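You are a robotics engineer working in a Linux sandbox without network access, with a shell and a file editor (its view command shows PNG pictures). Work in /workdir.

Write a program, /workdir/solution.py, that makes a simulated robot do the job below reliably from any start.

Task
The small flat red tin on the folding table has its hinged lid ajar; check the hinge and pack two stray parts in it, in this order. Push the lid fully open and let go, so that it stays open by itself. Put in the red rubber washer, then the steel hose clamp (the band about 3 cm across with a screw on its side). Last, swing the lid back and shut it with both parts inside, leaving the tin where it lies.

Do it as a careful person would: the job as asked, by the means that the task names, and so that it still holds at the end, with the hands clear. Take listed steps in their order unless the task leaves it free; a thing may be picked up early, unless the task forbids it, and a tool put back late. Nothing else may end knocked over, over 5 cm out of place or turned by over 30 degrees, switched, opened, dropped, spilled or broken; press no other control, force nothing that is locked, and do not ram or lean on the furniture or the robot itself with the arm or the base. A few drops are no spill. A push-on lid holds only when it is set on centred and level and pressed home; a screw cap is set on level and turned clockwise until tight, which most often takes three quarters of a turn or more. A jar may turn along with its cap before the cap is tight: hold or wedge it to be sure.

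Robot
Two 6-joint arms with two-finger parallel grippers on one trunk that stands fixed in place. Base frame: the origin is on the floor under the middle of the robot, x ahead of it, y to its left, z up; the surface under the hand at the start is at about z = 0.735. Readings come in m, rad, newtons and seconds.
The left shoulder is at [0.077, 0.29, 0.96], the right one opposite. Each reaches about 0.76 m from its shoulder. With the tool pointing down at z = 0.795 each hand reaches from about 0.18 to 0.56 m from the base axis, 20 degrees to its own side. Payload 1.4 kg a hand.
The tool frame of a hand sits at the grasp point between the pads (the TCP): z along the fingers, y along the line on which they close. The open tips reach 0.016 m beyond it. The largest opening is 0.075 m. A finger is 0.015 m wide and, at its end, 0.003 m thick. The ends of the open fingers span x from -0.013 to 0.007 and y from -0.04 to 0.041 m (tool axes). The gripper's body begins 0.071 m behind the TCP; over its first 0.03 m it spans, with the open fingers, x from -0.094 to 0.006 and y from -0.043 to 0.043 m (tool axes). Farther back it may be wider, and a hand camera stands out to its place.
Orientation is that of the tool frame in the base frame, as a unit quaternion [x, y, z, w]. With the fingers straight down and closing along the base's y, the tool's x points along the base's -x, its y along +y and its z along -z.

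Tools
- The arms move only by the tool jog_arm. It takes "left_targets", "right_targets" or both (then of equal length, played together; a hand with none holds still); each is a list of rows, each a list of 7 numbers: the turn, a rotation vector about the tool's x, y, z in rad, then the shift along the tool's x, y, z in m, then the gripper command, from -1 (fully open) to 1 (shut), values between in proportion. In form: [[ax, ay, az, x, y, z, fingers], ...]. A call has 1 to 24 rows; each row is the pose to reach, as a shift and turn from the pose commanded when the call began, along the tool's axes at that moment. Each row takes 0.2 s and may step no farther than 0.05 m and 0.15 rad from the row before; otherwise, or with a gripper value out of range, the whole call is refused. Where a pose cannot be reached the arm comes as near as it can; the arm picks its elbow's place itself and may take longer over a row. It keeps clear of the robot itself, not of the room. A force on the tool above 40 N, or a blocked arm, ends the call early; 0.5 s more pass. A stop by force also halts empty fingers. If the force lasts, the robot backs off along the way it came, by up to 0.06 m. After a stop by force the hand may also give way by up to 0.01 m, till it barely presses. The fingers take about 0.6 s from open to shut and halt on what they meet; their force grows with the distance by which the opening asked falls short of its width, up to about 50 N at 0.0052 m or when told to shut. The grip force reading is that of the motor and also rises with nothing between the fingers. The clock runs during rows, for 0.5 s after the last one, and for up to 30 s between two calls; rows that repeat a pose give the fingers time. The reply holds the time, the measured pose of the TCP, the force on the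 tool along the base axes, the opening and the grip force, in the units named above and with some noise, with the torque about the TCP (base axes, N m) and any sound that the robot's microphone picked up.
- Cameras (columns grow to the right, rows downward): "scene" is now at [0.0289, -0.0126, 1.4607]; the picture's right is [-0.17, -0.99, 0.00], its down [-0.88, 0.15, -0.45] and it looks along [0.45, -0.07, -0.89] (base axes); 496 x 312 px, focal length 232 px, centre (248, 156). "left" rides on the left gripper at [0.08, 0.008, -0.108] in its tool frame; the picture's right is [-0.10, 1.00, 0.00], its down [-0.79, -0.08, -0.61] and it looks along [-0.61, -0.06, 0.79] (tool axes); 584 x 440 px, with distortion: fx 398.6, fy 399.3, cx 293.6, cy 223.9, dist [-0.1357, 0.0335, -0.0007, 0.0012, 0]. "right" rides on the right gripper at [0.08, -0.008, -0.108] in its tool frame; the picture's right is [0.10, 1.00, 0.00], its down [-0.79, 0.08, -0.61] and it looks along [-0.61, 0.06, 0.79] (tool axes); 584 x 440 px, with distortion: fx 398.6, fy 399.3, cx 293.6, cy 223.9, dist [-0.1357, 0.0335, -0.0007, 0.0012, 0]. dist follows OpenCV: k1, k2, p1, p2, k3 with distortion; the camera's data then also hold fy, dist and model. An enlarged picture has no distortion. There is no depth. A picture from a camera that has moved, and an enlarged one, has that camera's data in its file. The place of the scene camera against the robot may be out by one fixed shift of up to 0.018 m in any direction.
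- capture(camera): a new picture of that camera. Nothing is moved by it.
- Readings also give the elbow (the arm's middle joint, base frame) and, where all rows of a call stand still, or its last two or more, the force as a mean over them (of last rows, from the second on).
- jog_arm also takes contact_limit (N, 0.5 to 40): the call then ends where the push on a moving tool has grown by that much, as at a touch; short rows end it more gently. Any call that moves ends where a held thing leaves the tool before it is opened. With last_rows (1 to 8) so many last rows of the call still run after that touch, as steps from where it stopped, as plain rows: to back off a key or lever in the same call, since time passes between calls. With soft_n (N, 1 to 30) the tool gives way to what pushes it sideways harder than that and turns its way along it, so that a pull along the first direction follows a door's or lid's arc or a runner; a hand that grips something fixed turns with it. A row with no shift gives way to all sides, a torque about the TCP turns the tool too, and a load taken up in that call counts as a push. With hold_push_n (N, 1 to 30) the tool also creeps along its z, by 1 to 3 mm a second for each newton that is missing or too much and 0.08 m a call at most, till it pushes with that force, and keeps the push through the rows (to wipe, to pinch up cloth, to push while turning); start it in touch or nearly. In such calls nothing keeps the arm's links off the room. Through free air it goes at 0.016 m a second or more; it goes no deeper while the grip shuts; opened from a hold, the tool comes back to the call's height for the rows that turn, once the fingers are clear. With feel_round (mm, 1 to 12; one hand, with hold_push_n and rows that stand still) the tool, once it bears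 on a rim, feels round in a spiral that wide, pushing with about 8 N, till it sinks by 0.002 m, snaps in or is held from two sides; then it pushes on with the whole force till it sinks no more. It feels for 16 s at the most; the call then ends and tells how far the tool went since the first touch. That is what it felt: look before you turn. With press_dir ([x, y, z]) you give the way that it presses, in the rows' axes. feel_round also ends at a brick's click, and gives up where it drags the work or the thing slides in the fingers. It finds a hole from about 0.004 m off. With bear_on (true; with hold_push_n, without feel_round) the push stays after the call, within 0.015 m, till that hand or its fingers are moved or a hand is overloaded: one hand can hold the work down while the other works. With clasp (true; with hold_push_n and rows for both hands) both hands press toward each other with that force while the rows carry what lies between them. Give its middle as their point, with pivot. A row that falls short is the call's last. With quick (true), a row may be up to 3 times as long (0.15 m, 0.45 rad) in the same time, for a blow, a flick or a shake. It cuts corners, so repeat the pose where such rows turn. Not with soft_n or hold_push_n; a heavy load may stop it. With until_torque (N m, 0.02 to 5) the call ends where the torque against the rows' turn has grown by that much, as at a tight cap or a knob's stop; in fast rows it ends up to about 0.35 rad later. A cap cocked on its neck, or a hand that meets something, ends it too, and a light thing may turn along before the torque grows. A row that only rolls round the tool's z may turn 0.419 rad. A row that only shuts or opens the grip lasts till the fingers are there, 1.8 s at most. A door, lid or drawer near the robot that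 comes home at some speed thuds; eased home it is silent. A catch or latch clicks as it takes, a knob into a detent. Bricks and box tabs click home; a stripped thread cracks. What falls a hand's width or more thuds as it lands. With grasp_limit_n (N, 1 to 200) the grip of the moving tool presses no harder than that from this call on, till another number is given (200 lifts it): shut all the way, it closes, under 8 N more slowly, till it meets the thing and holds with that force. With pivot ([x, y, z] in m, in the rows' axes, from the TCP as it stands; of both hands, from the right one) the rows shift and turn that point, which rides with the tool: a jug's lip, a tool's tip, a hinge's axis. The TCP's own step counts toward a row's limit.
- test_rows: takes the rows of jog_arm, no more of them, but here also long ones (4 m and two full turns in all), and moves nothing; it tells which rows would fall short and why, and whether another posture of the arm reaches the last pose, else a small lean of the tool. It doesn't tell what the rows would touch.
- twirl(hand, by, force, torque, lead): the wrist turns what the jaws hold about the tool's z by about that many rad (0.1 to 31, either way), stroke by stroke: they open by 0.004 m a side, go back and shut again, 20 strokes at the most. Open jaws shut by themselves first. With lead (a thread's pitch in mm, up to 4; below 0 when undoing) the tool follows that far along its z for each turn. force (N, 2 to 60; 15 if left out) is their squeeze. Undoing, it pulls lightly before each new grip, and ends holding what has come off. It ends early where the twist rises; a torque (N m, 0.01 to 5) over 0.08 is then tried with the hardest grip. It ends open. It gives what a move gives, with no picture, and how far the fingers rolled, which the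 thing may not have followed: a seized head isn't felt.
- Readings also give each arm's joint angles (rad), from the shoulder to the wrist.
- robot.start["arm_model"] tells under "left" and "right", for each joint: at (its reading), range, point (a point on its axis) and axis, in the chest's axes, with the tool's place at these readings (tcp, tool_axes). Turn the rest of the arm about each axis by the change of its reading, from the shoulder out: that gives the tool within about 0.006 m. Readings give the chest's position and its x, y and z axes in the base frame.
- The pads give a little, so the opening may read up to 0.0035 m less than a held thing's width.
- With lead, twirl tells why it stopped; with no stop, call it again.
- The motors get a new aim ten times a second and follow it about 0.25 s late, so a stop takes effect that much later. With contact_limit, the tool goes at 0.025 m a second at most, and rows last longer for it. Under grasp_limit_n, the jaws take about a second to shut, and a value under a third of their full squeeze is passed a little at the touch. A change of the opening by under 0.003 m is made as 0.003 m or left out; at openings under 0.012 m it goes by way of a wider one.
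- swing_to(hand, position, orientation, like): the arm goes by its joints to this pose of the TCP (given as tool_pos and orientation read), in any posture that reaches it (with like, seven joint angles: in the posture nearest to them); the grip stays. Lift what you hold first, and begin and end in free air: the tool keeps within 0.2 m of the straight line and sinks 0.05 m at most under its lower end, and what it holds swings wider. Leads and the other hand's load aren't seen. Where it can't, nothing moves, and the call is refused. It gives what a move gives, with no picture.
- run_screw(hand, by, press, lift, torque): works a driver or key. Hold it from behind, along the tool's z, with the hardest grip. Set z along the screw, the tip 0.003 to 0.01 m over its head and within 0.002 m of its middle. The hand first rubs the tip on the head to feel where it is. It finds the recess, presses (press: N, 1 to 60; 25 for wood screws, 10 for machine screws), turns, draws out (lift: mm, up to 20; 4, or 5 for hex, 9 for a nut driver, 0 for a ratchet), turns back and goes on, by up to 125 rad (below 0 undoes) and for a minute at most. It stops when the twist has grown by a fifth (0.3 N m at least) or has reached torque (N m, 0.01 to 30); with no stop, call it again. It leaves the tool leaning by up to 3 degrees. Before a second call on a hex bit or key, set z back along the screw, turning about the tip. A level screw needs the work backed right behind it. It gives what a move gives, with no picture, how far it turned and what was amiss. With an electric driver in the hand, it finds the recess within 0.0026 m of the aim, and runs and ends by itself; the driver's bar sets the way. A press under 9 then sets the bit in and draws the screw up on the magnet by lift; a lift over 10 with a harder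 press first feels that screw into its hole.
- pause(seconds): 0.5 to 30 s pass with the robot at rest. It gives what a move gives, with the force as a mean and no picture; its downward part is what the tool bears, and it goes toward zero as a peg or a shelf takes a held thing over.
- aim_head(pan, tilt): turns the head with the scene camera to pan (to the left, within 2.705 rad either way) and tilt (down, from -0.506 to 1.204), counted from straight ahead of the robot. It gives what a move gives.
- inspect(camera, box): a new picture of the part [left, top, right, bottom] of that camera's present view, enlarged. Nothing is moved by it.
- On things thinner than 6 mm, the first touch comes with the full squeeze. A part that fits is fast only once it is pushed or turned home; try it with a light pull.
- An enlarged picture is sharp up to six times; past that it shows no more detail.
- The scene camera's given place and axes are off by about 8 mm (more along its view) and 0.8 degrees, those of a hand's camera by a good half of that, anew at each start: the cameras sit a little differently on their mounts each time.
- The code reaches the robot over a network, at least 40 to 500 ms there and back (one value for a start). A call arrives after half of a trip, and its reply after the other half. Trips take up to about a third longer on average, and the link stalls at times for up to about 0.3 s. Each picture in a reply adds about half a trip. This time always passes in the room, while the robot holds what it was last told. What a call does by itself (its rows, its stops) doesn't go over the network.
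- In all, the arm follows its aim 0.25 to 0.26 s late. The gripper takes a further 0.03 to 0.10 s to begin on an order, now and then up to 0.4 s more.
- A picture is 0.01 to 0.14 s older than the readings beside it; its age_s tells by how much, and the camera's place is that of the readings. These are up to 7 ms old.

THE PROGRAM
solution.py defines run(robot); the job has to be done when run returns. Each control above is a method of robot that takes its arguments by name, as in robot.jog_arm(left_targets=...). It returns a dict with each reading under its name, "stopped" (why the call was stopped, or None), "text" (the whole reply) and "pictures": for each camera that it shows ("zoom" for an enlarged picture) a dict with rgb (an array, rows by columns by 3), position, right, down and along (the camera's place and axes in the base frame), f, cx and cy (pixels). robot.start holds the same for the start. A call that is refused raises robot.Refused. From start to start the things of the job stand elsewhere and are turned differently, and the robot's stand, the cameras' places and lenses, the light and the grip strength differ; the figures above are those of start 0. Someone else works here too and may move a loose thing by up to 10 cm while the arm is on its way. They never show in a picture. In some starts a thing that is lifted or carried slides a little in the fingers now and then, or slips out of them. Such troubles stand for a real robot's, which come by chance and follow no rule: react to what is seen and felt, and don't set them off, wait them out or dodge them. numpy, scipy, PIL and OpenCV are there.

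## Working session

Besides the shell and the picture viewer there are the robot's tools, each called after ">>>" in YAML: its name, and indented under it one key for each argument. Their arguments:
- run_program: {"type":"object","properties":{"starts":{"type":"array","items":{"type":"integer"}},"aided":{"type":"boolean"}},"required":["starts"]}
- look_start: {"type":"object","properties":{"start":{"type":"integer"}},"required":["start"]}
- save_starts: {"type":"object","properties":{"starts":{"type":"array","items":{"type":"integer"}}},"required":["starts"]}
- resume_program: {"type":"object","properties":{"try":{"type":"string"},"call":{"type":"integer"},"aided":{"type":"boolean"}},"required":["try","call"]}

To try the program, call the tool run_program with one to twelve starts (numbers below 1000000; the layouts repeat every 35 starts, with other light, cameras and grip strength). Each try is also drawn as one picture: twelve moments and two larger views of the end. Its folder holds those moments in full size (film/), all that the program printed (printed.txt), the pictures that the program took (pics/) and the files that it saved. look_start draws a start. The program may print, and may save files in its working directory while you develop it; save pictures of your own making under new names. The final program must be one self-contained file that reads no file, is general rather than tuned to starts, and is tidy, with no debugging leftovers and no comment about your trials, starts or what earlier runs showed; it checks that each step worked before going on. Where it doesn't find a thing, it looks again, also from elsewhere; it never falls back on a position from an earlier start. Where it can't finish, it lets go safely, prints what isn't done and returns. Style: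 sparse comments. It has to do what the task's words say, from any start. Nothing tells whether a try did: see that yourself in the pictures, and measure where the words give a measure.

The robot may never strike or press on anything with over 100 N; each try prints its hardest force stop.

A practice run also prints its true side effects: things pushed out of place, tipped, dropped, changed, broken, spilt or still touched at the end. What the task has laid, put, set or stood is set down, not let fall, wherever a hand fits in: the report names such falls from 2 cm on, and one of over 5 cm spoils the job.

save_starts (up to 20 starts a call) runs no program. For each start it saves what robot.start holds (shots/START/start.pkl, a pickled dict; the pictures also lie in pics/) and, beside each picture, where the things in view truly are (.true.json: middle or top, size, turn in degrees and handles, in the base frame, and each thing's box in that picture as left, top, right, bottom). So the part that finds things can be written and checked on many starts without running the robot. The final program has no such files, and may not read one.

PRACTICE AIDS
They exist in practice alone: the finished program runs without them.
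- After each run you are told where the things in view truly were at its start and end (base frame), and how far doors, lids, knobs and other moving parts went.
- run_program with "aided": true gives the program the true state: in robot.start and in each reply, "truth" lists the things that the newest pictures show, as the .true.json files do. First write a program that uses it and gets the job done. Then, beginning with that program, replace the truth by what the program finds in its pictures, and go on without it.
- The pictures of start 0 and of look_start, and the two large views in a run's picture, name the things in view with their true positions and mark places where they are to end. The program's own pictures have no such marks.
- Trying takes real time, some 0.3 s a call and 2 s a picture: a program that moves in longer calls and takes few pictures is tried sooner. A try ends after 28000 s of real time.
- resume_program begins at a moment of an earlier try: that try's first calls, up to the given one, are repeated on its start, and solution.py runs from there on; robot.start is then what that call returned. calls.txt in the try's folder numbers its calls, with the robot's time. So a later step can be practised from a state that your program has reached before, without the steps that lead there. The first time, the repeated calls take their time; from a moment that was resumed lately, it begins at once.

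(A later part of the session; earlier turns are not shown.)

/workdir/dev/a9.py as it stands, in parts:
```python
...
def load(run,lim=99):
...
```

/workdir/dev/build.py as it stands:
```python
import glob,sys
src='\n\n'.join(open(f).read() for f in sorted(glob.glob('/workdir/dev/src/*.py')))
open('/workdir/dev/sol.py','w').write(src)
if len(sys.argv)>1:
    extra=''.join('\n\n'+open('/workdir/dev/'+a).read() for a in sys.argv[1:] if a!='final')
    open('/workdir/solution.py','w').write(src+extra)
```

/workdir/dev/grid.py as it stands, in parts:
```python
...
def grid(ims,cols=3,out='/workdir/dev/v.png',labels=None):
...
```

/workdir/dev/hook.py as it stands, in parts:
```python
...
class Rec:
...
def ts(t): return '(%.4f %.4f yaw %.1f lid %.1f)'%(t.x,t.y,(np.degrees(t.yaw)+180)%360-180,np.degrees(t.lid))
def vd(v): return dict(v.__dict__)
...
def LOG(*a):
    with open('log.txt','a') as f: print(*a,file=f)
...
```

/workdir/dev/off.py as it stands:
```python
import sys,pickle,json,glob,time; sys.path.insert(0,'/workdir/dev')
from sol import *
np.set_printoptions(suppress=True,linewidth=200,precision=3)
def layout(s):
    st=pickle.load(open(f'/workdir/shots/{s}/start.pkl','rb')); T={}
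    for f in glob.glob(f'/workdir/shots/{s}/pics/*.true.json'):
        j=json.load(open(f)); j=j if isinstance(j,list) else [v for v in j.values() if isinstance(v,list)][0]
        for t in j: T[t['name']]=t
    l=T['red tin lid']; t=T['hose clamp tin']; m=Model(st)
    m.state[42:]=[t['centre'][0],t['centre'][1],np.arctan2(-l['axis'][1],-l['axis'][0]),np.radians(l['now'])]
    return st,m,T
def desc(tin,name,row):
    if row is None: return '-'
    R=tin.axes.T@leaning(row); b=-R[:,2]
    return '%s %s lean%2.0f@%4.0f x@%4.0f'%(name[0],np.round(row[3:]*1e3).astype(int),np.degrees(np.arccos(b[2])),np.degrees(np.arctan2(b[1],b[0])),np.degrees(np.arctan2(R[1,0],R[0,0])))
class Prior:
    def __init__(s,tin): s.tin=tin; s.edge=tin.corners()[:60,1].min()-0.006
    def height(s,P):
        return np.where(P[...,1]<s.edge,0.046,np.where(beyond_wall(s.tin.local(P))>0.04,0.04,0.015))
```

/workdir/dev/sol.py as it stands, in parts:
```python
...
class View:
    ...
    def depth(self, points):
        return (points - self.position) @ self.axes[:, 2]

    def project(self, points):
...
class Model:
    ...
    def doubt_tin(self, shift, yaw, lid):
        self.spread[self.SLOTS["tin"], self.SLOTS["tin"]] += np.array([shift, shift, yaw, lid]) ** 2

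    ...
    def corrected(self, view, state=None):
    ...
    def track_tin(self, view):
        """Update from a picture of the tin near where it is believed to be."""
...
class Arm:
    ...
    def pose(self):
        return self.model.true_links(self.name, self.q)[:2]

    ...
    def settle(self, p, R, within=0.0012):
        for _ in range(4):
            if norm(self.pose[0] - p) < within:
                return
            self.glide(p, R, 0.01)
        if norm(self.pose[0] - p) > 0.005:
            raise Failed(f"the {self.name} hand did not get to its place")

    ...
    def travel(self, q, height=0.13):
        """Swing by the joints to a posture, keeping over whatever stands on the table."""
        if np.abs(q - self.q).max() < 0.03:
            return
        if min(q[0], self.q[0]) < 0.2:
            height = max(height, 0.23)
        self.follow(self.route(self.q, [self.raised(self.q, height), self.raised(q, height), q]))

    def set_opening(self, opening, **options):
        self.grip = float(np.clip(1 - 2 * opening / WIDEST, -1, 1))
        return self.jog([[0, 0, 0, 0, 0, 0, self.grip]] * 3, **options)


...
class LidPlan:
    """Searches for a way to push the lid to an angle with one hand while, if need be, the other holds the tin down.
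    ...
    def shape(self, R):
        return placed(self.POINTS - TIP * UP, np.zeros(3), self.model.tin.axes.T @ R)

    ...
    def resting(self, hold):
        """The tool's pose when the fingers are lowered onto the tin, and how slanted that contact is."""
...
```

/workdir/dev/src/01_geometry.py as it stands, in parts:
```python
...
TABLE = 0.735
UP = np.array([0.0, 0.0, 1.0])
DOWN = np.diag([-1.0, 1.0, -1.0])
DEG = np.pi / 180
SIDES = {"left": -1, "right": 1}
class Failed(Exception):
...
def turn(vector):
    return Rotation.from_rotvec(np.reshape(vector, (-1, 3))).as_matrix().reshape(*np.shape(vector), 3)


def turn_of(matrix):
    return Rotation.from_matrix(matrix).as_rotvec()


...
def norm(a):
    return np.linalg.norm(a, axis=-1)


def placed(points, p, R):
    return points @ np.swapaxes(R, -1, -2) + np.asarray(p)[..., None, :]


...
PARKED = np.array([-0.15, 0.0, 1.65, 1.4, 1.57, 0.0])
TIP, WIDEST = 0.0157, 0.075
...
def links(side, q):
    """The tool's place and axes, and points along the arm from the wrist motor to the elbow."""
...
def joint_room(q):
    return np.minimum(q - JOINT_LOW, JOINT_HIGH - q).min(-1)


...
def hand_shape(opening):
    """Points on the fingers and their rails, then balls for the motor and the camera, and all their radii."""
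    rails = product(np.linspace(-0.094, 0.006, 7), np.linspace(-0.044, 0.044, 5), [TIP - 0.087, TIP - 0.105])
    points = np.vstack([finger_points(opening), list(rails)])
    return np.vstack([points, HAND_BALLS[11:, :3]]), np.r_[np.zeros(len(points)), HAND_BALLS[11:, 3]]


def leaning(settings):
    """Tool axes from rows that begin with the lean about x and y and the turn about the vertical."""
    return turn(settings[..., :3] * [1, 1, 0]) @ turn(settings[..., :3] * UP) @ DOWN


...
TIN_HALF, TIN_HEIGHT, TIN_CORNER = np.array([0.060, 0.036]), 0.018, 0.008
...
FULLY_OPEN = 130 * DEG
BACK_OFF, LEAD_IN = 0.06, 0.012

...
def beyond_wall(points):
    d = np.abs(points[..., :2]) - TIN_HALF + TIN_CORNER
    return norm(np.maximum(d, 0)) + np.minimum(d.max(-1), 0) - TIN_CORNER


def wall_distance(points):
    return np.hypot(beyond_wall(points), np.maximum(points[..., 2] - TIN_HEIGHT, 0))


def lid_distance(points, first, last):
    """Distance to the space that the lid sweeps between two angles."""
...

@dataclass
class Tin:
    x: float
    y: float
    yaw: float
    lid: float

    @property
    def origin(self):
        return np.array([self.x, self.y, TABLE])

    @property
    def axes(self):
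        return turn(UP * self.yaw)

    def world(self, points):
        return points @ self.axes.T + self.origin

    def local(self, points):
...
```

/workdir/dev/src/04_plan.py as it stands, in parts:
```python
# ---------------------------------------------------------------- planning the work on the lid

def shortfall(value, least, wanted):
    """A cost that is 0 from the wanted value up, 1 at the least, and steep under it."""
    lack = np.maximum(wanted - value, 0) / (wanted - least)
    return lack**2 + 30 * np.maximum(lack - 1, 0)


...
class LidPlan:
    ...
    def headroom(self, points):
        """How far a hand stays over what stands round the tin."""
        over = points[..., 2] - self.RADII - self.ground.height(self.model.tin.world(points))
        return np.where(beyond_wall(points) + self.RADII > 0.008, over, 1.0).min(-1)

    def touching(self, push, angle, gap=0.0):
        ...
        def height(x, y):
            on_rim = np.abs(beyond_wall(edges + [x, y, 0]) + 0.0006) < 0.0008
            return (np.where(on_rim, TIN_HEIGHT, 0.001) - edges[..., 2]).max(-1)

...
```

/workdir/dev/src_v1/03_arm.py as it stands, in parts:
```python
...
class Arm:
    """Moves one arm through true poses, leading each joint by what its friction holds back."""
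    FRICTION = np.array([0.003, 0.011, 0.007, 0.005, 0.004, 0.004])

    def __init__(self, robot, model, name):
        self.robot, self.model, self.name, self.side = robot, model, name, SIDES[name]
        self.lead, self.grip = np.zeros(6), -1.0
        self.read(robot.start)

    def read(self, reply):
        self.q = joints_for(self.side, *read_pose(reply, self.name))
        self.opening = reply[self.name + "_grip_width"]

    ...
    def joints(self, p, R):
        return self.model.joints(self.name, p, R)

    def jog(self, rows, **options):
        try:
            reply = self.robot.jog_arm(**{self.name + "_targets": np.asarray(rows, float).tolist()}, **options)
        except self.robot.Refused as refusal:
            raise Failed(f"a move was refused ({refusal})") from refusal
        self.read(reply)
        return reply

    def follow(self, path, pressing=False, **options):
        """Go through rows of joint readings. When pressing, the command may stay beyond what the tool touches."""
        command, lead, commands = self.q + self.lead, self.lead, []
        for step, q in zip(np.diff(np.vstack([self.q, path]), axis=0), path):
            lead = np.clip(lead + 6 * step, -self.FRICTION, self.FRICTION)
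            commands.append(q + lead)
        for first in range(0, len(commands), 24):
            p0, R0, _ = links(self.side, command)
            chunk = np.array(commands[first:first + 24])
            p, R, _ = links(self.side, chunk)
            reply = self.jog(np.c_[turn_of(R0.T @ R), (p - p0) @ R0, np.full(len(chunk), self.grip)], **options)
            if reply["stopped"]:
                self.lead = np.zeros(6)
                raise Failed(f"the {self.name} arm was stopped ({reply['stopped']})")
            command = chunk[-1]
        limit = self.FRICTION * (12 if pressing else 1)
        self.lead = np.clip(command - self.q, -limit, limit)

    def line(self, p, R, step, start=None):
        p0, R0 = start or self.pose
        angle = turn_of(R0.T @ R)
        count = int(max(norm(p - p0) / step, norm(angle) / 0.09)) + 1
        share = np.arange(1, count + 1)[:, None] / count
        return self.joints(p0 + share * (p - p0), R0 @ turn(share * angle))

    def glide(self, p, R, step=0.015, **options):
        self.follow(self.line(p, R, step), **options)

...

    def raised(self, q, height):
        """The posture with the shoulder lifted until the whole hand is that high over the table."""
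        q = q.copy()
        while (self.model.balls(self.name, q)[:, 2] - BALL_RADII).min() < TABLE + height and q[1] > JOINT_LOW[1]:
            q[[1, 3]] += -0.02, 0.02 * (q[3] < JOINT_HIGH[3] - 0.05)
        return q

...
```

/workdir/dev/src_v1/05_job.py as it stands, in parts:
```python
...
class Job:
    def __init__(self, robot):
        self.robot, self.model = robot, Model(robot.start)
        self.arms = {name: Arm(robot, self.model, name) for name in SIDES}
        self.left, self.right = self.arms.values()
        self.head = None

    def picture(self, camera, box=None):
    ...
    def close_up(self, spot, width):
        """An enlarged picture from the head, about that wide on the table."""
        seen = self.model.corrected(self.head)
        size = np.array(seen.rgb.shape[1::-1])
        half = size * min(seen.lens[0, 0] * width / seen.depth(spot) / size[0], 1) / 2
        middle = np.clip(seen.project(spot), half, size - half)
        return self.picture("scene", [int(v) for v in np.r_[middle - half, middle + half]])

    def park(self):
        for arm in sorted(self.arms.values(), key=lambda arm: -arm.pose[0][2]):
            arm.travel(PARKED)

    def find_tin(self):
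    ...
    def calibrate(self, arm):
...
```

```bash
cd /workdir; python - <<'E'
p='dev/src/03_arm.py'; s=open(p).read()
s=s.replace('''    FRICTION = np.array([0.003, 0.011, 0.007, 0.005, 0.004, 0.004])
''','''    FRICTION = np.array([0.003, 0.011, 0.007, 0.005, 0.004, 0.004])
    STIFFNESS = np.array([80, 80, 80, 10, 10, 10])
''')
s=s.replace('''        self.lead, self.grip = np.zeros(6), -1.0
        self.read(robot.start)
''','''        self.read(robot.start)
        self.command, self.grip = self.q, -1.0
''')
a=s.index('    def follow('); b=s.index('    def line(')
s=s[:a]+'''    def follow(self, path, pressing=False, **options):
        """Go through rows of joint readings. When pressing, the command may stay beyond what the tool touches."""
        lead, commands = self.command - self.q, []
        for step, q in zip(np.diff(np.vstack([self.q, path]), axis=0), path):
            lead = np.clip(lead + 6 * step, -self.FRICTION, self.FRICTION)
            commands.append(q + lead)
        for first in range(0, len(commands), 24):
            p0, R0, _ = links(self.side, self.command)
            chunk = np.array(commands[first:first + 24])
            p, R, _ = links(self.side, chunk)
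            reply = self.jog(np.c_[turn_of(R0.T @ R), (p - p0) @ R0, np.full(len(chunk), self.grip)], **options)
            self.command = self.q if reply["stopped"] else chunk[-1]
            if reply["stopped"]:
                raise Failed(f"the {self.name} arm was stopped ({reply['stopped']})")
        if not pressing:
            self.command = self.q + np.clip(self.command - self.q, -self.FRICTION, self.FRICTION)

'''+s[b:]
s=s.replace('''    def raised(self''','''    def loaded(self, q, force):
        """The command that bears down with this force at a posture, so that the soft joints don't creep sideways."""
        p, R, _ = links(self.side, q + np.vstack([np.zeros(6), np.eye(6) * 1e-4]))
        tip = (p + TIP * R[..., 2])[:, 2]
        return q - force * (tip[1:] - tip[0]) / 1e-4 / self.STIFFNESS

    def press(self, p, R, force):
        path = self.line(p, R, 0.004)
        self.follow(np.vstack([path, np.linspace(path[-1], self.loaded(path[-1], force), 3)[1:]]), pressing=True)

    def back_off(self):
        p, R = self.pose
        self.glide(p - BACK_OFF * R[:, 2], R, 0.012)

    def raised(self''')
open(p,'w').write(s)

p='dev/src/04_plan.py'; s=open(p).read()
s=s.replace('''        """How far a hand stays over what stands round the tin."""
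        over = points[..., 2] - self.RADII - self.ground.height(self.model.tin.world(points))
        return np.where(beyond_wall(points) + self.RADII > 0.008, over, 1.0).min(-1)
''','''        """How far a hand stays from the table and from what stands round the tin."""
        free = np.minimum(self.ground.clearance(self.model.tin.world(points)), points[..., 2] - 0.015) - self.RADII
        return np.where(beyond_wall(points) + self.RADII > 0.008, free, 1.0).min(-1)
''')
s=s.replace('# ---------------------------------------------------------------- planning the work on the lid','# ---------------------------------------------------------------- planning')
s+='''

class CarryPlan:
    """Chooses a hand, its axes and a low way to take a part to one of some spots. The jaws close level."""
    LEANS, YAWS = np.meshgrid(np.arange(-40, 41, 10) * DEG, np.arange(0, 360, 10) * DEG, indexing="ij")
    AXES = turn(YAWS[..., None] * UP) @ turn(LEANS[..., None] * [0, 1, 0]) @ DOWN
    PAD = np.array([[x, 0, TIP - depth] for depth in np.arange(0, 0.016, 0.001)
                    for x in np.arange(0.0065, -0.0047 - 0.88 * depth, -0.001)])

    def __init__(self, model, ground, part, others):
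        self.model, self.ground, self.part, self.others = model, ground, part, others
        self.points, self.radii = hand_shape(part.jaws)

    def grasping(self, spot, R):
        """The tool's place with the fingertips down on the surface and the pads' middles on a part at this spot."""
        pad = placed(self.PAD, np.zeros(3), R)
        lowest = pad[..., 2].min(-1, keepdims=True)
        touching = pad[..., 2:] < lowest[..., None] + self.part.height
        return spot - np.concatenate([(pad[..., :2] * touching).sum(-2) / touching.sum(-2), lowest], -1)

    def clearance(self, points, radii):
        tin = self.model.tin
        local = tin.local(points)
        free = [self.ground.clearance(points), wall_distance(local), lid_distance(local, tin.lid, tin.lid),
                np.where(radii > 0, local[..., 2] - 0.02, 1), *(other.distance(points) for other in self.others)]
        return (np.min(free, 0) - radii).min(-1)

    def rate(self, name, spot):
        R = self.AXES
        p = self.grasping(spot, R)
        p = np.array([p, p - 0.025 * R[..., 2], p - BACK_OFF * R[..., 2], p + 0.03 * UP])
        q = self.model.joints(name, p, R)
        cost = shortfall(joint_room(q).min(0), 0.03, 0.2) + 0.5 * (self.LEANS / 0.7) ** 2
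        near = cost < 10
        cost[near] += shortfall(self.clearance(placed(self.points, p[:, near], R[near]), self.radii).min(0), 0.002, 0.012)
        return cost, q[0, ..., 5]

    def rate_pick(self, name):
        tin, part = self.model.tin, self.part
        cost, roll = self.rate(name, part.place)
        eye = self.grasping(part.place, self.AXES) + self.AXES @ (self.model.mounts[name][0] - LOOK_FROM * UP)
        sight = lid_distance(tin.local(np.linspace(part.place, eye, 20)), tin.lid, tin.lid).min(0)
        askew = np.sin(self.YAWS - part.facing) ** 2 * (part.reach > part.radius)
        return cost + 2 * np.clip(1 - sight / 0.015, 0, 1) + 2 * askew, roll

    def best(self, spots, names=SIDES):
        """The cost, the hand, and its poses at the part and at the chosen spot."""
        options = []
        for name in names:
            pick, roll = self.rate_pick(name)
            for spot, extra in spots:
                put, last_roll = self.rate(name, spot)
                cost = extra + pick[:, :, None] + put[:, None] + 0.3 * (roll[:, :, None] - last_roll[:, None]) ** 2
                lean, first, last = np.unravel_index(cost.argmin(), cost.shape)
                poses = [(self.grasping(at, R), R) for at, R in zip([self.part.place, spot], self.AXES[lean, [first, last]])]
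                options.append((cost.min(), name, *poses, spot))
        return min(options, key=lambda option: option[0])

    def way(self, name, start, end):
        """Postures from one pose to the other: straight, or round an end of the tin, and as low as is safe."""
        tin, (first, R), (last, last_R) = self.model.tin, start, end
        a, b = tin.local(first), tin.local(last)
        options = []
        for x, lift in product([None, -0.115, 0.115, -0.14, 0.14], [0.03, 0.045, 0.065, 0.1]):
            detour = [] if x is None else [[x, a[1], a[2]], [x, b[1], b[2]]]
            corners = np.vstack([first, tin.world(np.array([a, *detour, b])) + lift * UP, last + 0.012 * UP])
            legs = [np.linspace(p, q, int(norm(q - p) / 0.012) + 2)[1:] for p, q in zip(corners, corners[1:])]
            angle = turn_of(last_R @ R.T)
            level = np.vstack(legs[1:-1])
            count = max(len(level), int(norm(angle) / 0.08))
            level = level[np.linspace(0, len(level) - 1, count).round().astype(int)]
            share = np.r_[np.zeros(len(legs[0])), np.linspace(0, 1, count), np.ones(len(legs[-1]))]
            p, axes = np.vstack([legs[0], level, legs[-1]]), turn(share[:, None] * angle) @ R
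            q = self.model.joints(name, p, axes)
            free = self.clearance(placed(self.points, p, axes), self.radii)[len(legs[0]):-len(legs[-1])]
            options.append((shortfall(free.min(), 0.004, 0.011) + shortfall(joint_room(q).min(), 0.01, 0.05)
                            + 15 * lift + 0.01 * count, q))
        return min(options, key=lambda option: option[0])
'''
open(p,'w').write(s)

p='dev/src/01_geometry.py'; s=open(p).read()
s=s.replace('BACK_OFF, LEAD_IN = 0.06, 0.012','BACK_OFF, LOOK_FROM, LEAD_IN = 0.06, 0.04, 0.012')
s+='''

@dataclass
class Part:
    """A ring that lies flat. Its place is under its middle; facing is the direction of what sticks out of it."""
    name: str
    radius: float
    reach: float
    height: float
    jaws: float
    place: np.ndarray = None
    facing: float = 0.0
    in_tin: np.ndarray = None

    def distance(self, points):
        x, y, z = np.moveaxis(points - self.place, -1, 0)
        return np.hypot(np.maximum(np.hypot(x, y) - self.reach, 0), np.maximum(z - self.height, 0))
'''
open(p,'w').write(s)
E
python dev/build.py; python - <<'E'
import sys; sys.path.insert(0,'/workdir/dev')
from off import *
import glob
from grid import grid
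ims=[];lab=[]
for s in range(35):
    for c in ['left','right']:
        j=json.load(open(f'/workdir/shots/{s}/pics/000_{c}.true.json'))
        for t in j['things']:
            if t['name']=='hose clamp':
                b=t['box']; im=cv2.imread(f'/workdir/shots/{s}/pics/000_{c}.png')[...,::-1]
                cx,cy=(b[0]+b[2])//2,(b[1]+b[3])//2
                crop=cv2.getRectSubPix(np.ascontiguousarray(im),(70,70),(float(cx),float(cy)))
                ims.append(cv2.resize(crop,(210,210),interpolation=cv2.INTER_CUBIC)); lab.append('%d %s %d'%(s,c[0],t['yaw']))
print(len(ims)); grid(ims[:35],7,labels=lab)
E
```

```text
Traceback (most recent call last):
  File "<stdin>", line 11, in <module>
KeyError: 'box'
```

View /workdir/dev/v.png

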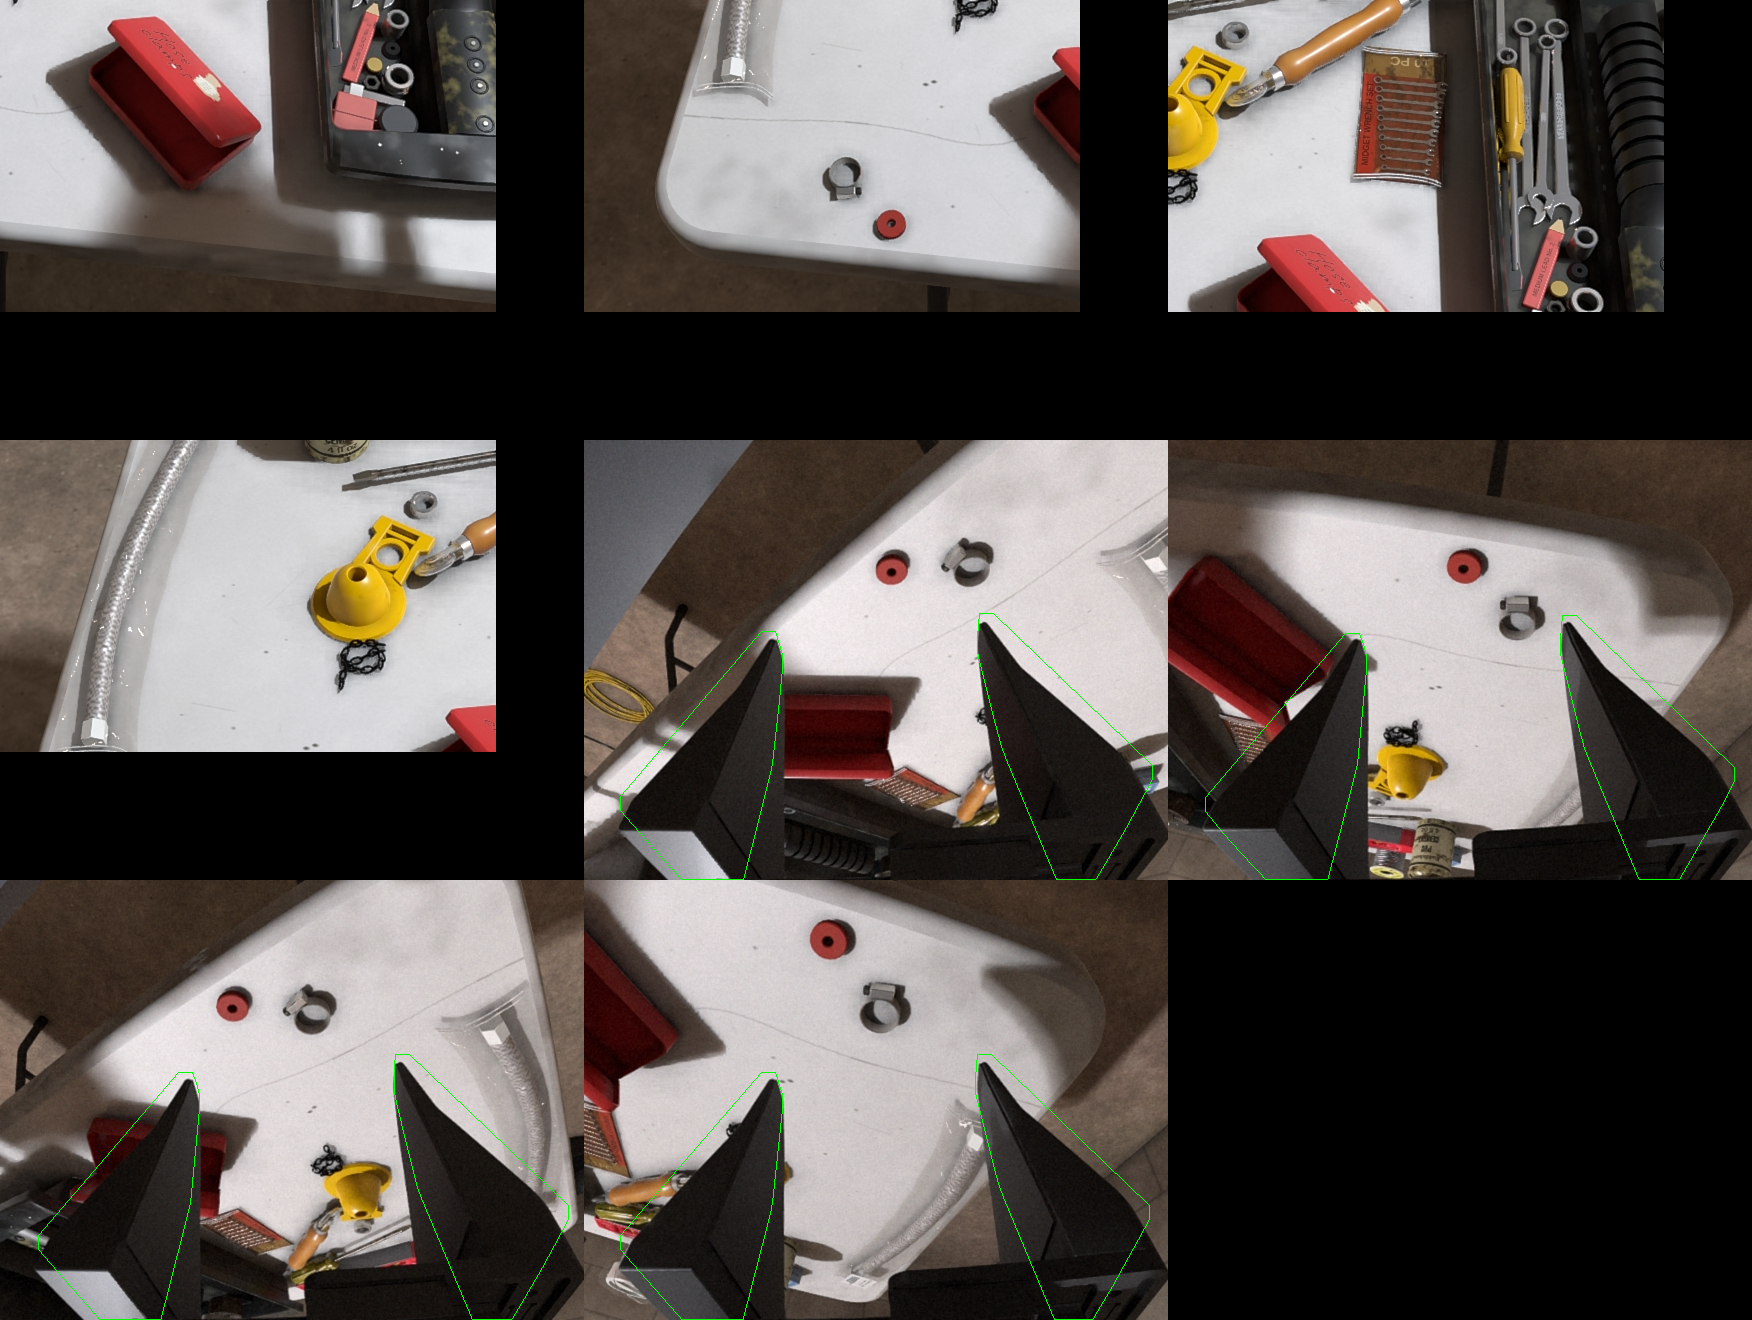

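```bash
cd /workdir; python - <<'E'
p='dev/src/05_job.py'; s=open(p).read()
s=s.replace('''        self.head = None
''','''        self.head = self.ground = None
        self.parts = [Part("washer", 0.0105, 0.0105, 0.006, 0.039), Part("hose clamp", 0.012, 0.019, 0.009, 0.047)]
''')
s+='''
    def check_tin(self):
        self.park()
        self.model.doubt_tin(0.005, 3 * DEG, 60 * DEG)
        if not self.model.track_tin(self.close_up(self.model.tin.origin + 0.02 * UP, 0.3)):
            self.find_tin()

    def approach(self, arm, pose):
        """Bring a hand in line with a pose at the tin, and make sure that the tin is still where it was."""
        p, R = pose
        arm.set_opening(0)
        arm.travel(arm.joints(p - BACK_OFF * R[:, 2], R))
        before = self.model.tin.corners()
        self.model.doubt_tin(0.003, 1 * DEG, 2 * DEG)
        self.model.track_tin(self.picture(arm.name))
        if norm(self.model.tin.corners() - before).max() > 0.012:
            raise Failed("the tin has moved")

    def hold_tin(self, arm, plan, hold):
        p, R, _ = plan.resting(hold)
        self.approach(arm, (p + 0.01 * UP, R))
        p, R, _ = plan.resting(hold)
        arm.glide(p + 0.01 * UP, R)
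        arm.settle(p + 0.01 * UP, R)
        arm.press(p, R, 3.5)

    def push_lid(self, arm, plan, push):
        self.approach(arm, plan.touching(push, plan.first, LEAD_IN)[:2])
        p, R, _ = plan.touching(push, plan.first, LEAD_IN)
        arm.glide(p, R)
        arm.settle(p, R)
        end = plan.last + 3 * DEG * plan.opening
        steps = [(plan.first, 0.008), (plan.first, 0.004)]
        steps += [(angle, 0) for angle in np.linspace(plan.first, end, int(abs(end - plan.first) / (3.5 * DEG)) + 2)]
        p, R, _ = map(np.array, zip(*[plan.touching(push, *step) for step in steps]))
        arm.follow(arm.joints(p, R), pressing=True)
        if plan.last == 0:
            arm.press(p[-1], R[-1], 4.0)
        arm.glide(*plan.touching(push, end, 0.016)[:2], 0.006)
        arm.back_off()
        arm.travel(PARKED)

    def swing_lid(self, last):
        plan = LidPlan(self.model, self.ground, last, [part for part in self.parts if part.in_tin is not None])
        cost, pusher, push, holder, hold = plan.best()
        if cost > 20:
            raise Failed("there is no room for the hands at the lid")
        if holder:
            self.hold_tin(self.arms[holder], plan, hold)
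        self.push_lid(self.arms[pusher], plan, push)
        if holder:
            p, R, _ = plan.resting(hold)
            self.arms[holder].glide(p + 0.01 * UP, R, 0.005)
            self.arms[holder].back_off()

    def carry(self, part, spots):
        """Take a part to the best of these spots and set it down there."""
        plan = CarryPlan(self.model, self.ground, part, [other for other in self.parts if other is not part])
        cost, name, start, end, spot = plan.best(spots)
        if cost > 20:
            raise Failed(f"no hand can reach the {part.name}")
        arm, (p, R) = self.arms[name], start
        arm.set_opening(part.jaws)
        arm.travel(arm.joints(p - BACK_OFF * R[:, 2], R))
        arm.glide(p - LOOK_FROM * R[:, 2], R)
        self.look_closely(arm, part)
        p = plan.grasping(part.place, R)
        arm.glide(p - 0.014 * R[:, 2], R, 0.01)
        arm.settle(p - 0.014 * R[:, 2], R)
        self.look_closely(arm, part, False)
        arm.press(p, R, 1.2)
        arm.set_opening(0, grasp_limit_n=18)
        self.check_grip(arm, part)
        cost, way = plan.way(name, (p, R), end)
        arm.follow(way)
        self.check_grip(arm, part)
        p, R = end
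        arm.settle(p + 0.012 * UP, R, 0.003)
        arm.press(p, R, 0.6)
        self.check_grip(arm, part)
        arm.set_opening(arm.opening + 0.014)
        part.place = spot
        arm.back_off()
        self.look_closely(arm, part, False)

    def check_grip(self, arm, part):
        if not 2 * part.radius - 0.006 < arm.opening < 2 * part.reach + 0.003:
            raise Failed(f"the {part.name} is not in the fingers")

    def pack(self, part):
        tin = self.model.tin
        spots = [(tin.world(np.array([x, y, 0.001])), 5 * (0.035 - abs(x)))
                 for x, y in product([-0.033, -0.018, 0.0, 0.018, 0.033], [-0.008, 0.002])]
        self.carry(part, spots)
        part.in_tin = tin.local(part.place)

    def under_lid(self, place):
        x, y, _ = np.moveaxis(self.model.tin.local(place), -1, 0)
        return (np.abs(x) < TIN_HALF[0] + 0.03) & (y > TIN_HALF[1]) & (y < TIN_HALF[1] + 0.072)

    def move_aside(self, part):
        """Take a part from where the open lid would hang over it to a bare spot nearby."""
        tin = self.model.tin
        spots = tin.world(np.array(list(product(np.arange(-0.15, 0.16, 0.015), np.arange(-0.12, 0.19, 0.015), [0]))))
        free = np.min([self.ground.clearance(spots), beyond_wall(tin.local(spots)) - 0.015,
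                       *(other.distance(spots) for other in self.parts if other is not part)], 0)
        cost = shortfall(free, 0.02, 0.045) + 10 * norm(spots - part.place) + 100 * self.under_lid(spots)
        self.carry(part, [(spots[i], cost[i]) for i in cost.argsort()[:8]])
'''
open(p,'w').write(s)

p='dev/hook.py'; s=open(p).read()
a=s.index('class Prior'); 
s=s[:a]+'''class Prior:
    def __init__(s,tin): s.tin=tin; s.edge=tin.corners()[:60,1].min()-0.006
    def clearance(s,P):
        d=P[...,1]-s.edge; z=P[...,2]-TABLE-0.046
        return np.hypot(np.maximum(d,0),np.maximum(z,0))+np.minimum(np.maximum(d,z),0)
def desc(tin,name,row):
    if row is None: return '-'
    R=tin.axes.T@leaning(row); b=-R[:,2]
    return '%s %s lean%2.0f@%4.0f x@%4.0f'%(name[0],np.round(row[3:]*1e3).astype(int),np.degrees(np.arccos(b[2])),np.degrees(np.arctan2(b[1],b[0])),np.degrees(np.arctan2(R[1,0],R[0,0])))
TN={'washer':'new washer','hose clamp':'hose clamp'}
def wrap(cls,name,after):
    f=getattr(cls,name)
    def g(self,*a,**k):
        o=f(self,*a,**k); after(self,o,*a,**k); return o
    setattr(cls,name,g)
wrap(LidPlan,'best',lambda s,o: LOG('lidplan %.0f->%.0f c%.1f P %s H %s'%(s.first/DEG,s.last/DEG,o[0],desc(s.model.tin,o[1],o[2]),desc(s.model.tin,o[3],o[4]))))
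wrap(CarryPlan,'best',lambda s,o,*a: LOG('carry',s.part.name,'c%.1f'%o[0],o[1],'z',np.round(o[2][1][:,2],2),'y',np.round(o[2][1][:,1],2),np.round(o[3][1][:,1],2),'to',np.round(s.model.tin.local(o[4])*1e3)))
wrap(CarryPlan,'way',lambda s,o,*a: LOG('  way c%.1f n%d'%(o[0],len(o[1]))))
def state(r):
    if 'red tin lid' not in r.T: return ''
    t=r.tin(); o=ts(t)
    for n in TN.values():
        if n in r.T: o+=' %s %s t%d'%(n[0],np.round(t.local(np.array(r.T[n]['centre']))*1e3).astype(int),r.T[n]['tilt'])
    return o
wrap(Arm,'press',lambda s,o,p,R,f: LOG('  press',s.name,f,np.round((s.pose[0]-p)*1e3,1),state(s.robot)))
wrap(Arm,'set_opening',lambda s,o,*a,**k: LOG('  grip',s.name,a,o[s.name+'_grip_width'],o[s.name+'_gripper_force']))
'''
open(p,'w').write(s)
E
cat > dev/x_aided.py <<'E'
OUT=[]
def true_part(J,part):
    r=J.robot; t=r.T[TN[part.name]]; c=np.array(t['centre']); c[2]=TABLE
    return J.model.tin.world(r.tin().local(c)), np.radians(t['yaw'])
def keep(J,kind,v): OUT.append((kind,vd(J.model.corrected(v)),dict(J.robot.T),J.model.state.copy()))
def look_closely(J,arm,part,use=True):
    seen=J.model.corrected(J.picture(arm.name)); size=np.array(seen.rgb.shape[1::-1])
    half=size*min(seen.lens[0,0]*0.11/seen.depth(part.place)/size[0],1)/2; mid=np.clip(seen.project(part.place),half,size-half)
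    keep(J,part.name+(' look' if use else ' near'),J.picture(arm.name,[int(v) for v in np.r_[mid-half,mid+half]]))
    if use: part.place,part.facing=true_part(J,part)
Job.look_closely=look_closely
def run(robot):
    r=Rec(robot); J=Job(r)
    try:
        J.find_tin(); J.model.track_tin(J.close_up(J.model.tin.origin+0.02*UP,0.3))
        for a in J.arms.values(): J.calibrate(a)
        def tiles(kind):
            for x,y in product((0.33,0.52),(-0.1,0.17)): keep(J,kind,J.close_up(np.array([x,y,TABLE]),0.37))
        tiles('tile'); J.check_tin(); J.ground=Prior(J.model.tin); LOG('start',state(r))
        for part in J.parts: part.place,part.facing=true_part(J,part)
        for part in J.parts:
            if J.under_lid(part.place): J.move_aside(part); J.check_tin(); LOG('aside',state(r))
        J.swing_lid(FULLY_OPEN); J.check_tin(); LOG('opened',state(r)); tiles('open tile')
        for part in J.parts:
            J.pack(part); J.check_tin(); LOG('packed',state(r)); keep(J,'in tin',J.close_up(J.model.tin.origin,0.2))
        J.swing_lid(55*DEG); J.check_tin(); LOG('half',state(r))
        J.swing_lid(0); J.check_tin(); LOG('shut',state(r)); print('done',state(r),ts(J.model.tin),r.last['time_s'])
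    except Exception: traceback.print_exc()
    pickle.dump(OUT,open('views.pkl','wb'))
E
python - <<'E'
s=open('/workdir/dev/off.py').read()
a=s.index('class Prior')
s=s[:a]+'''class Prior:
    def __init__(s,tin): s.tin=tin; s.edge=tin.corners()[:60,1].min()-0.006
    def clearance(s,P):
        d=P[...,1]-s.edge; z=P[...,2]-TABLE-0.046
        return np.hypot(np.maximum(d,0),np.maximum(z,0))+np.minimum(np.maximum(d,z),0)
def parts_of(T):
    ps=[Part("washer", 0.0105, 0.0105, 0.006, 0.039), Part("hose clamp", 0.012, 0.019, 0.009, 0.047)]
    for p,n in zip(ps,['new washer','hose clamp']):
        if n not in T: return None
        p.place=np.r_[T[n]['centre'][:2],TABLE]; p.facing=np.radians(T[n]['yaw'])
    return ps
'''
open('/workdir/dev/off.py','w').write(s)
E
cat > dev/t9.py <<'E'
from off import *
for s in map(int,sys.argv[1:]):
    st,m,T=layout(s); ps=parts_of(T)
    if not ps: print(s,'no parts'); continue
    m.state[45]=130*DEG; tin=m.tin; o='%2d'%s
    for part in ps:
        t=time.time(); P=CarryPlan(m,Prior(tin),part,[x for x in ps if x is not part])
        spots=[(tin.world(np.array([x, y, 0.001])), 5 * (0.035 - abs(x))) for x, y in product([-0.033, -0.018, 0.0, 0.018, 0.033], [-0.008, 0.002])]
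        c,n,a,b,spot=P.best(spots); w,q=P.way(n,a,b)
        o+=' | at %s c%.1f %s lean %.0f to %s way %.1f n%d %.0fs'%(np.round(tin.local(part.place)[:2]*1e3),c,n[0],np.degrees(np.arccos(-a[1][2,2])),np.round(tin.local(spot)[:2]*1e3),w,len(q),time.time()-t); part.place=spot
    print(o,flush=True)
E
python dev/build.py hook.py x_aided.py; cd dev; export OMP_NUM_THREADS=1; python t9.py 0 1 2 4 5 7 13 17 20 30
```

```text
 0 | at [ -1. 132.] c0.6 l lean 30 to [18.  2.] way 0.8 n38 1s | at [-58.  70.] c2.2 l lean 40 to [18. -8.] way 1.6 n27 1s
 1 | at [  1. 170.] c0.2 l lean 10 to [18.  2.] way 0.8 n39 1s | at [ 51. 187.] c0.6 l lean 10 to [18.  2.] way 0.8 n36 1s
 2 | at [-62.  87.] c0.8 l lean 30 to [-18.  -8.] way 0.8 n31 1s | at [ 41. 171.] c0.4 l lean 20 to [-18.   2.] way 0.8 n42 1s
 4 | at [ -50. -171.] c0.4 r lean 10 to [18. -8.] way 0.6 n20 1s | at [ -99. -176.] c0.3 l lean 10 to [18. -8.] way 0.6 n22 1s
 5 | at [-28. 116.] c1.1 l lean 30 to [-18.  -8.] way 0.7 n33 1s | at [-81. 282.] c0.4 r lean 20 to [-18.   2.] way 0.8 n41 1s
 7 | at [-150.   41.] c0.3 l lean 10 to [-18.  -8.] way 0.6 n17 1s | at [-193.   22.] c0.2 l lean 10 to [-18.  -8.] way 0.6 n20 1s
13 | at [ -9. 198.] c0.1 l lean 0 to [18.  2.] way 1.1 n45 1s | at [ 62. 221.] c0.1 l lean 0 to [18.  2.] way 1.1 n53 1s
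17 | at [ 97. 213.] c0.1 l lean 10 to [-18.   2.] way 0.9 n50 1s | at [  8. 109.] c2.0 l lean 40 to [-18.  -8.] way 1.1 n37 1s
20 no parts
30 | at [164. 172.] c0.1 l lean 10 to [18.  2.] way 0.7 n34 1s | at [229.  -3.] c0.2 l lean 10 to [18.  2.] way 0.6 n23 1s
```

>>> run_program:
  starts: [4,2,7]
  aided: true

```text
start 4: the program ran to its end; ended at 92 s after 51 calls; force stops 0; side effects: clamp tin is still touched; picture: runs/014_start4/film.png
truly, at the start (base frame, m): red tin lid middle [0.371, -0.038, 0.781], turned to 44.7 degrees (shut 0.0, open 130.0); new washer middle [0.279, 0.127, 0.738], turned 88.0 degrees; hose clamp tin middle [0.363, -0.03, 0.744], turned -136.0 degrees; hose clamp middle [0.31, 0.165, 0.739], turned -169.0 degrees; rubber eraser block middle [0.365, -0.166, 0.747], turned -10.0 degrees; rubber stopper middle [0.363, -0.199, 0.746], turned 0.0 degrees; square key middle [0.386, -0.184, 0.742], turned -101.0 degrees; dark nut middle [0.398, -0.183, 0.741], turned 0.0 degrees; flux brush middle [0.427, -0.145, 0.741], turned 3.0 degrees; brass slug middle [0.414, -0.185, 0.741], turned 0.0 degrees; steel coupler middle [0.402, -0.202, 0.744], turned 0.0 degrees; carpenter pencil middle [0.429, -0.175, 0.741], turned -18.0 degrees; rubber washer middle [0.43, -0.2, 0.74], turned 0.0 degrees; large socket middle [0.449, -0.201, 0.748], turned 0.0 degrees; flapper chain middle [0.465, 0.088, 0.738], turned -90.0 degrees; yellow pencil middle [0.512, -0.141, 0.744], turned -177.0 degrees
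truly, at the end (base frame, m): red tin lid middle [0.371, -0.038, 0.781], turned to 44.4 degrees (shut 0.0, open 130.0); new washer middle [0.279, 0.127, 0.738], turned 88.0 degrees; hose clamp tin middle [0.363, -0.03, 0.744], turned -136.0 degrees; hose clamp middle [0.31, 0.165, 0.739], turned -169.0 degrees; flapper chain middle [0.465, 0.088, 0.738], turned -90.0 degrees; toilet flapper middle [0.538, 0.09, 0.754], turned -23.0 degrees; large roller wheel middle [0.553, 0.044, 0.747], turned to 0.7 degrees (shut 0.0, open 360.0); rubber eraser block middle [0.365, -0.166, 0.747], turned -10.0 degrees; midget wrench pouch middle [0.555, -0.075, 0.738], turned -1.0 degrees; square key middle [0.386, -0.184, 0.742], turned -101.0 degrees; carpenter pencil middle [0.429, -0.175, 0.741], turned -18.0 degrees; dark nut middle [0.398, -0.183, 0.741], turned 0.0 degrees; rubber stopper middle [0.363, -0.199, 0.746], turned 0.0 degrees; chrome ferrule middle [0.614, 0.059, 0.74], turned -90.0 degrees; spline roller middle [0.612, -0.022, 0.747], turned -48.0 degrees; amber screwdriver middle [0.499, -0.154, 0.751], turned -179.0 degrees
truly, parts that move: red tin lid turns from 0 (shut) to 130 (open) degrees: 44.7 at the start, 44.4 to 44.7 on the way, 44.4 at the end; large roller wheel turns from 0 (shut) to 360 (open) degrees: 0.7 at the start, 0.7 to 0.7 on the way, 0.7 at the end; left tool box latch turns from 0 (shut) to 100 (open) degrees: 84 at the start, 84 to 84 on the way, 84 at the end
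Traceback (most recent call last):
  File "solution.py", line 1096, in run
    J.swing_lid(FULLY_OPEN); J.check_tin(); LOG('opened',state(r)); tiles('open tile')
    ~~~~~~~~~~~^^^^^^^^^^^^
  File "solution.py", line 956, in swing_lid
    self.push_lid(self.arms[pusher], plan, push)
    ~~~~~~~~~~~~~^^^^^^^^^^^^^^^^^^^^^^^^^^^^^^^
  File "solution.py", line 937, in push_lid
    arm.settle(p, R)
    ~~~~~~~~~~^^^^^^
  File "solution.py", line 570, in settle
    raise Failed(f"the {self.name} hand did not get to its place")
<run_path>.Failed: the right hand did not get to its place

start 2: the program ran to its end; ended at 300 s after 178 calls; force stops 0; side effects: none; picture: runs/014_start2/film.png
truly, at the start (base frame, m): red tin lid middle [0.426, -0.123, 0.781], turned to 45.0 degrees (shut 0.0, open 130.0); new washer middle [0.371, -0.042, 0.738], turned -16.0 degrees; hose clamp tin middle [0.425, -0.134, 0.744], turned -5.0 degrees; hose clamp middle [0.481, 0.033, 0.739], turned 89.0 degrees; rubber eraser block middle [0.415, -0.216, 0.747], turned -10.0 degrees; rubber stopper middle [0.413, -0.249, 0.746], turned 0.0 degrees; square key middle [0.436, -0.234, 0.742], turned -101.0 degrees; dark nut middle [0.448, -0.233, 0.741], turned 0.0 degrees; steel coupler middle [0.452, -0.252, 0.744], turned 0.0 degrees; brass slug middle [0.464, -0.235, 0.741], turned 0.0 degrees; carpenter pencil middle [0.479, -0.225, 0.741], turned -18.0 degrees; flux brush middle [0.477, -0.195, 0.741], turned 3.0 degrees; rubber washer middle [0.48, -0.25, 0.74], turned 0.0 degrees; large socket middle [0.499, -0.251, 0.748], turned 0.0 degrees; green cap middle [0.424, -0.369, 0.744], turned 0.0 degrees; pocket screwdriver middle [0.483, -0.357, 0.744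], turned -4.0 degrees
truly, at the end (base frame, m): red tin lid middle [0.42, -0.103, 0.755], turned to 0.2 degrees (shut 0.0, open 130.0); new washer middle [0.399, -0.094, 0.742], turned 27.0 degrees; hose clamp tin middle [0.42, -0.103, 0.744], turned -22.0 degrees; hose clamp middle [0.401, -0.093, 0.749], turned 86.0 degrees; left tool box latch middle [0.357, -0.535, 0.924], turned to 84.0 degrees (shut 0.0, open 100.0); green cap middle [0.424, -0.369, 0.744], turned 0.0 degrees; rubber stopper middle [0.413, -0.249, 0.746], turned 0.0 degrees; parts dish middle [0.472, -0.515, 0.83], turned 1.0 degrees; rubber eraser block middle [0.415, -0.216, 0.747], turned -10.0 degrees; pocket screwdriver middle [0.483, -0.357, 0.744], turned -4.0 degrees; steel coupler middle [0.452, -0.252, 0.744], turned 0.0 degrees; square key middle [0.436, -0.234, 0.742], turned -101.0 degrees; dark nut middle [0.448, -0.233, 0.741], turned 0.0 degrees; brass slug middle [0.464, -0.235, 0.741], turned 0.0 degrees; steel ferrule middle [0.495, -0.346, 0.742], turned 0.0 degrees; rubber washer middle [0.48, -0.25, 0.74], turned 0.0 degrees
truly, parts that move: red tin lid turns from 0 (shut) to 130 (open) degrees: 45 at the start, -0 to 99.8 on the way, 0.2 at the end; large roller wheel turns from 0 (shut) to 360 (open) degrees: 0.7 at the start, 0.7 to 0.7 on the way, 0.7 at the end; left tool box latch turns from 0 (shut) to 100 (open) degrees: 84 at the start, 84 to 84 on the way, 84 at the end
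done (0.4200 -0.1030 yaw -22.4 lid 0.2) n [-23   0   7] t0 h [-21   2  14] t0 (0.4215 -0.0979 yaw -22.5 lid 0.4) 300.2

start 7: the program ran to its end; ended at 82 s after 50 calls; force stops 0; side effects: clamp tin is still touched; picture: runs/014_start7/film.png
truly, at the start (base frame, m): red tin lid middle [0.359, -0.032, 0.781], turned to 44.7 degrees (shut 0.0, open 130.0); new washer middle [0.458, 0.085, 0.738], turned 49.0 degrees; hose clamp tin middle [0.349, -0.026, 0.744], turned -120.0 degrees; hose clamp middle [0.463, 0.131, 0.739], turned -36.0 degrees; rubber eraser block middle [0.415, -0.166, 0.747], turned -10.0 degrees; rubber stopper middle [0.413, -0.199, 0.746], turned 0.0 degrees; square key middle [0.436, -0.184, 0.742], turned -101.0 degrees; steel coupler middle [0.452, -0.202, 0.744], turned 0.0 degrees; dark nut middle [0.448, -0.183, 0.741], turned 0.0 degrees; brass slug middle [0.464, -0.185, 0.741], turned 0.0 degrees; carpenter pencil middle [0.479, -0.175, 0.741], turned -18.0 degrees; flux brush middle [0.477, -0.145, 0.741], turned 3.0 degrees; rubber washer middle [0.48, -0.2, 0.74], turned 0.0 degrees; large socket middle [0.499, -0.201, 0.748], turned 0.0 degrees; green cap middle [0.424, -0.319, 0.744], turned 0.0 degrees; pocket screwdriver middle [0.483, -0.307, 0.744], turned -4.0 degrees
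truly, at the end (base frame, m): red tin lid middle [0.359, -0.032, 0.781], turned to 44.4 degrees (shut 0.0, open 130.0); new washer middle [0.458, 0.085, 0.738], turned 49.0 degrees; hose clamp tin middle [0.349, -0.026, 0.744], turned -119.0 degrees; hose clamp middle [0.463, 0.131, 0.739], turned -36.0 degrees; flapper chain middle [0.515, 0.088, 0.738], turned -90.0 degrees; rubber eraser block middle [0.415, -0.166, 0.747], turned -10.0 degrees; rubber stopper middle [0.413, -0.199, 0.746], turned 0.0 degrees; square key middle [0.436, -0.184, 0.742], turned -101.0 degrees; dark nut middle [0.448, -0.183, 0.741], turned 0.0 degrees; toilet flapper middle [0.588, 0.09, 0.754], turned -23.0 degrees; carpenter pencil middle [0.479, -0.175, 0.741], turned -18.0 degrees; large roller wheel middle [0.603, 0.044, 0.747], turned to 0.7 degrees (shut 0.0, open 360.0); steel coupler middle [0.452, -0.202, 0.744], turned 0.0 degrees; midget wrench pouch middle [0.605, -0.075, 0.738], turned -1.0 degrees; amber screwdriver middle [0.549, -0.154, 0.751], turned -179.0 degrees; chrome ferrule middle [0.664, 0.059, 0.74], turned -90.0 degrees
truly, parts that move: red tin lid turns from 0 (shut) to 130 (open) degrees: 44.7 at the start, 44.4 to 44.7 on the way, 44.4 at the end; left tool box latch turns from 0 (shut) to 100 (open) degrees: 84 at the start, 84 to 84 on the way, 84 at the end; large roller wheel turns from 0 (shut) to 360 (open) degrees: 0.7 at the start, 0.7 to 0.7 on the way, 0.7 at the end
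Traceback (most recent call last):
  File "solution.py", line 1096, in run
    J.swing_lid(FULLY_OPEN); J.check_tin(); LOG('opened',state(r)); tiles('open tile')
    ~~~~~~~~~~~^^^^^^^^^^^^
  File "solution.py", line 956, in swing_lid
    self.push_lid(self.arms[pusher], plan, push)
    ~~~~~~~~~~~~~^^^^^^^^^^^^^^^^^^^^^^^^^^^^^^^
  File "solution.py", line 937, in push_lid
    arm.settle(p, R)
    ~~~~~~~~~~^^^^^^
  File "solution.py", line 570, in settle
    raise Failed(f"the {self.name} hand did not get to its place")
<run_path>.Failed: the right hand did not get to its place
```

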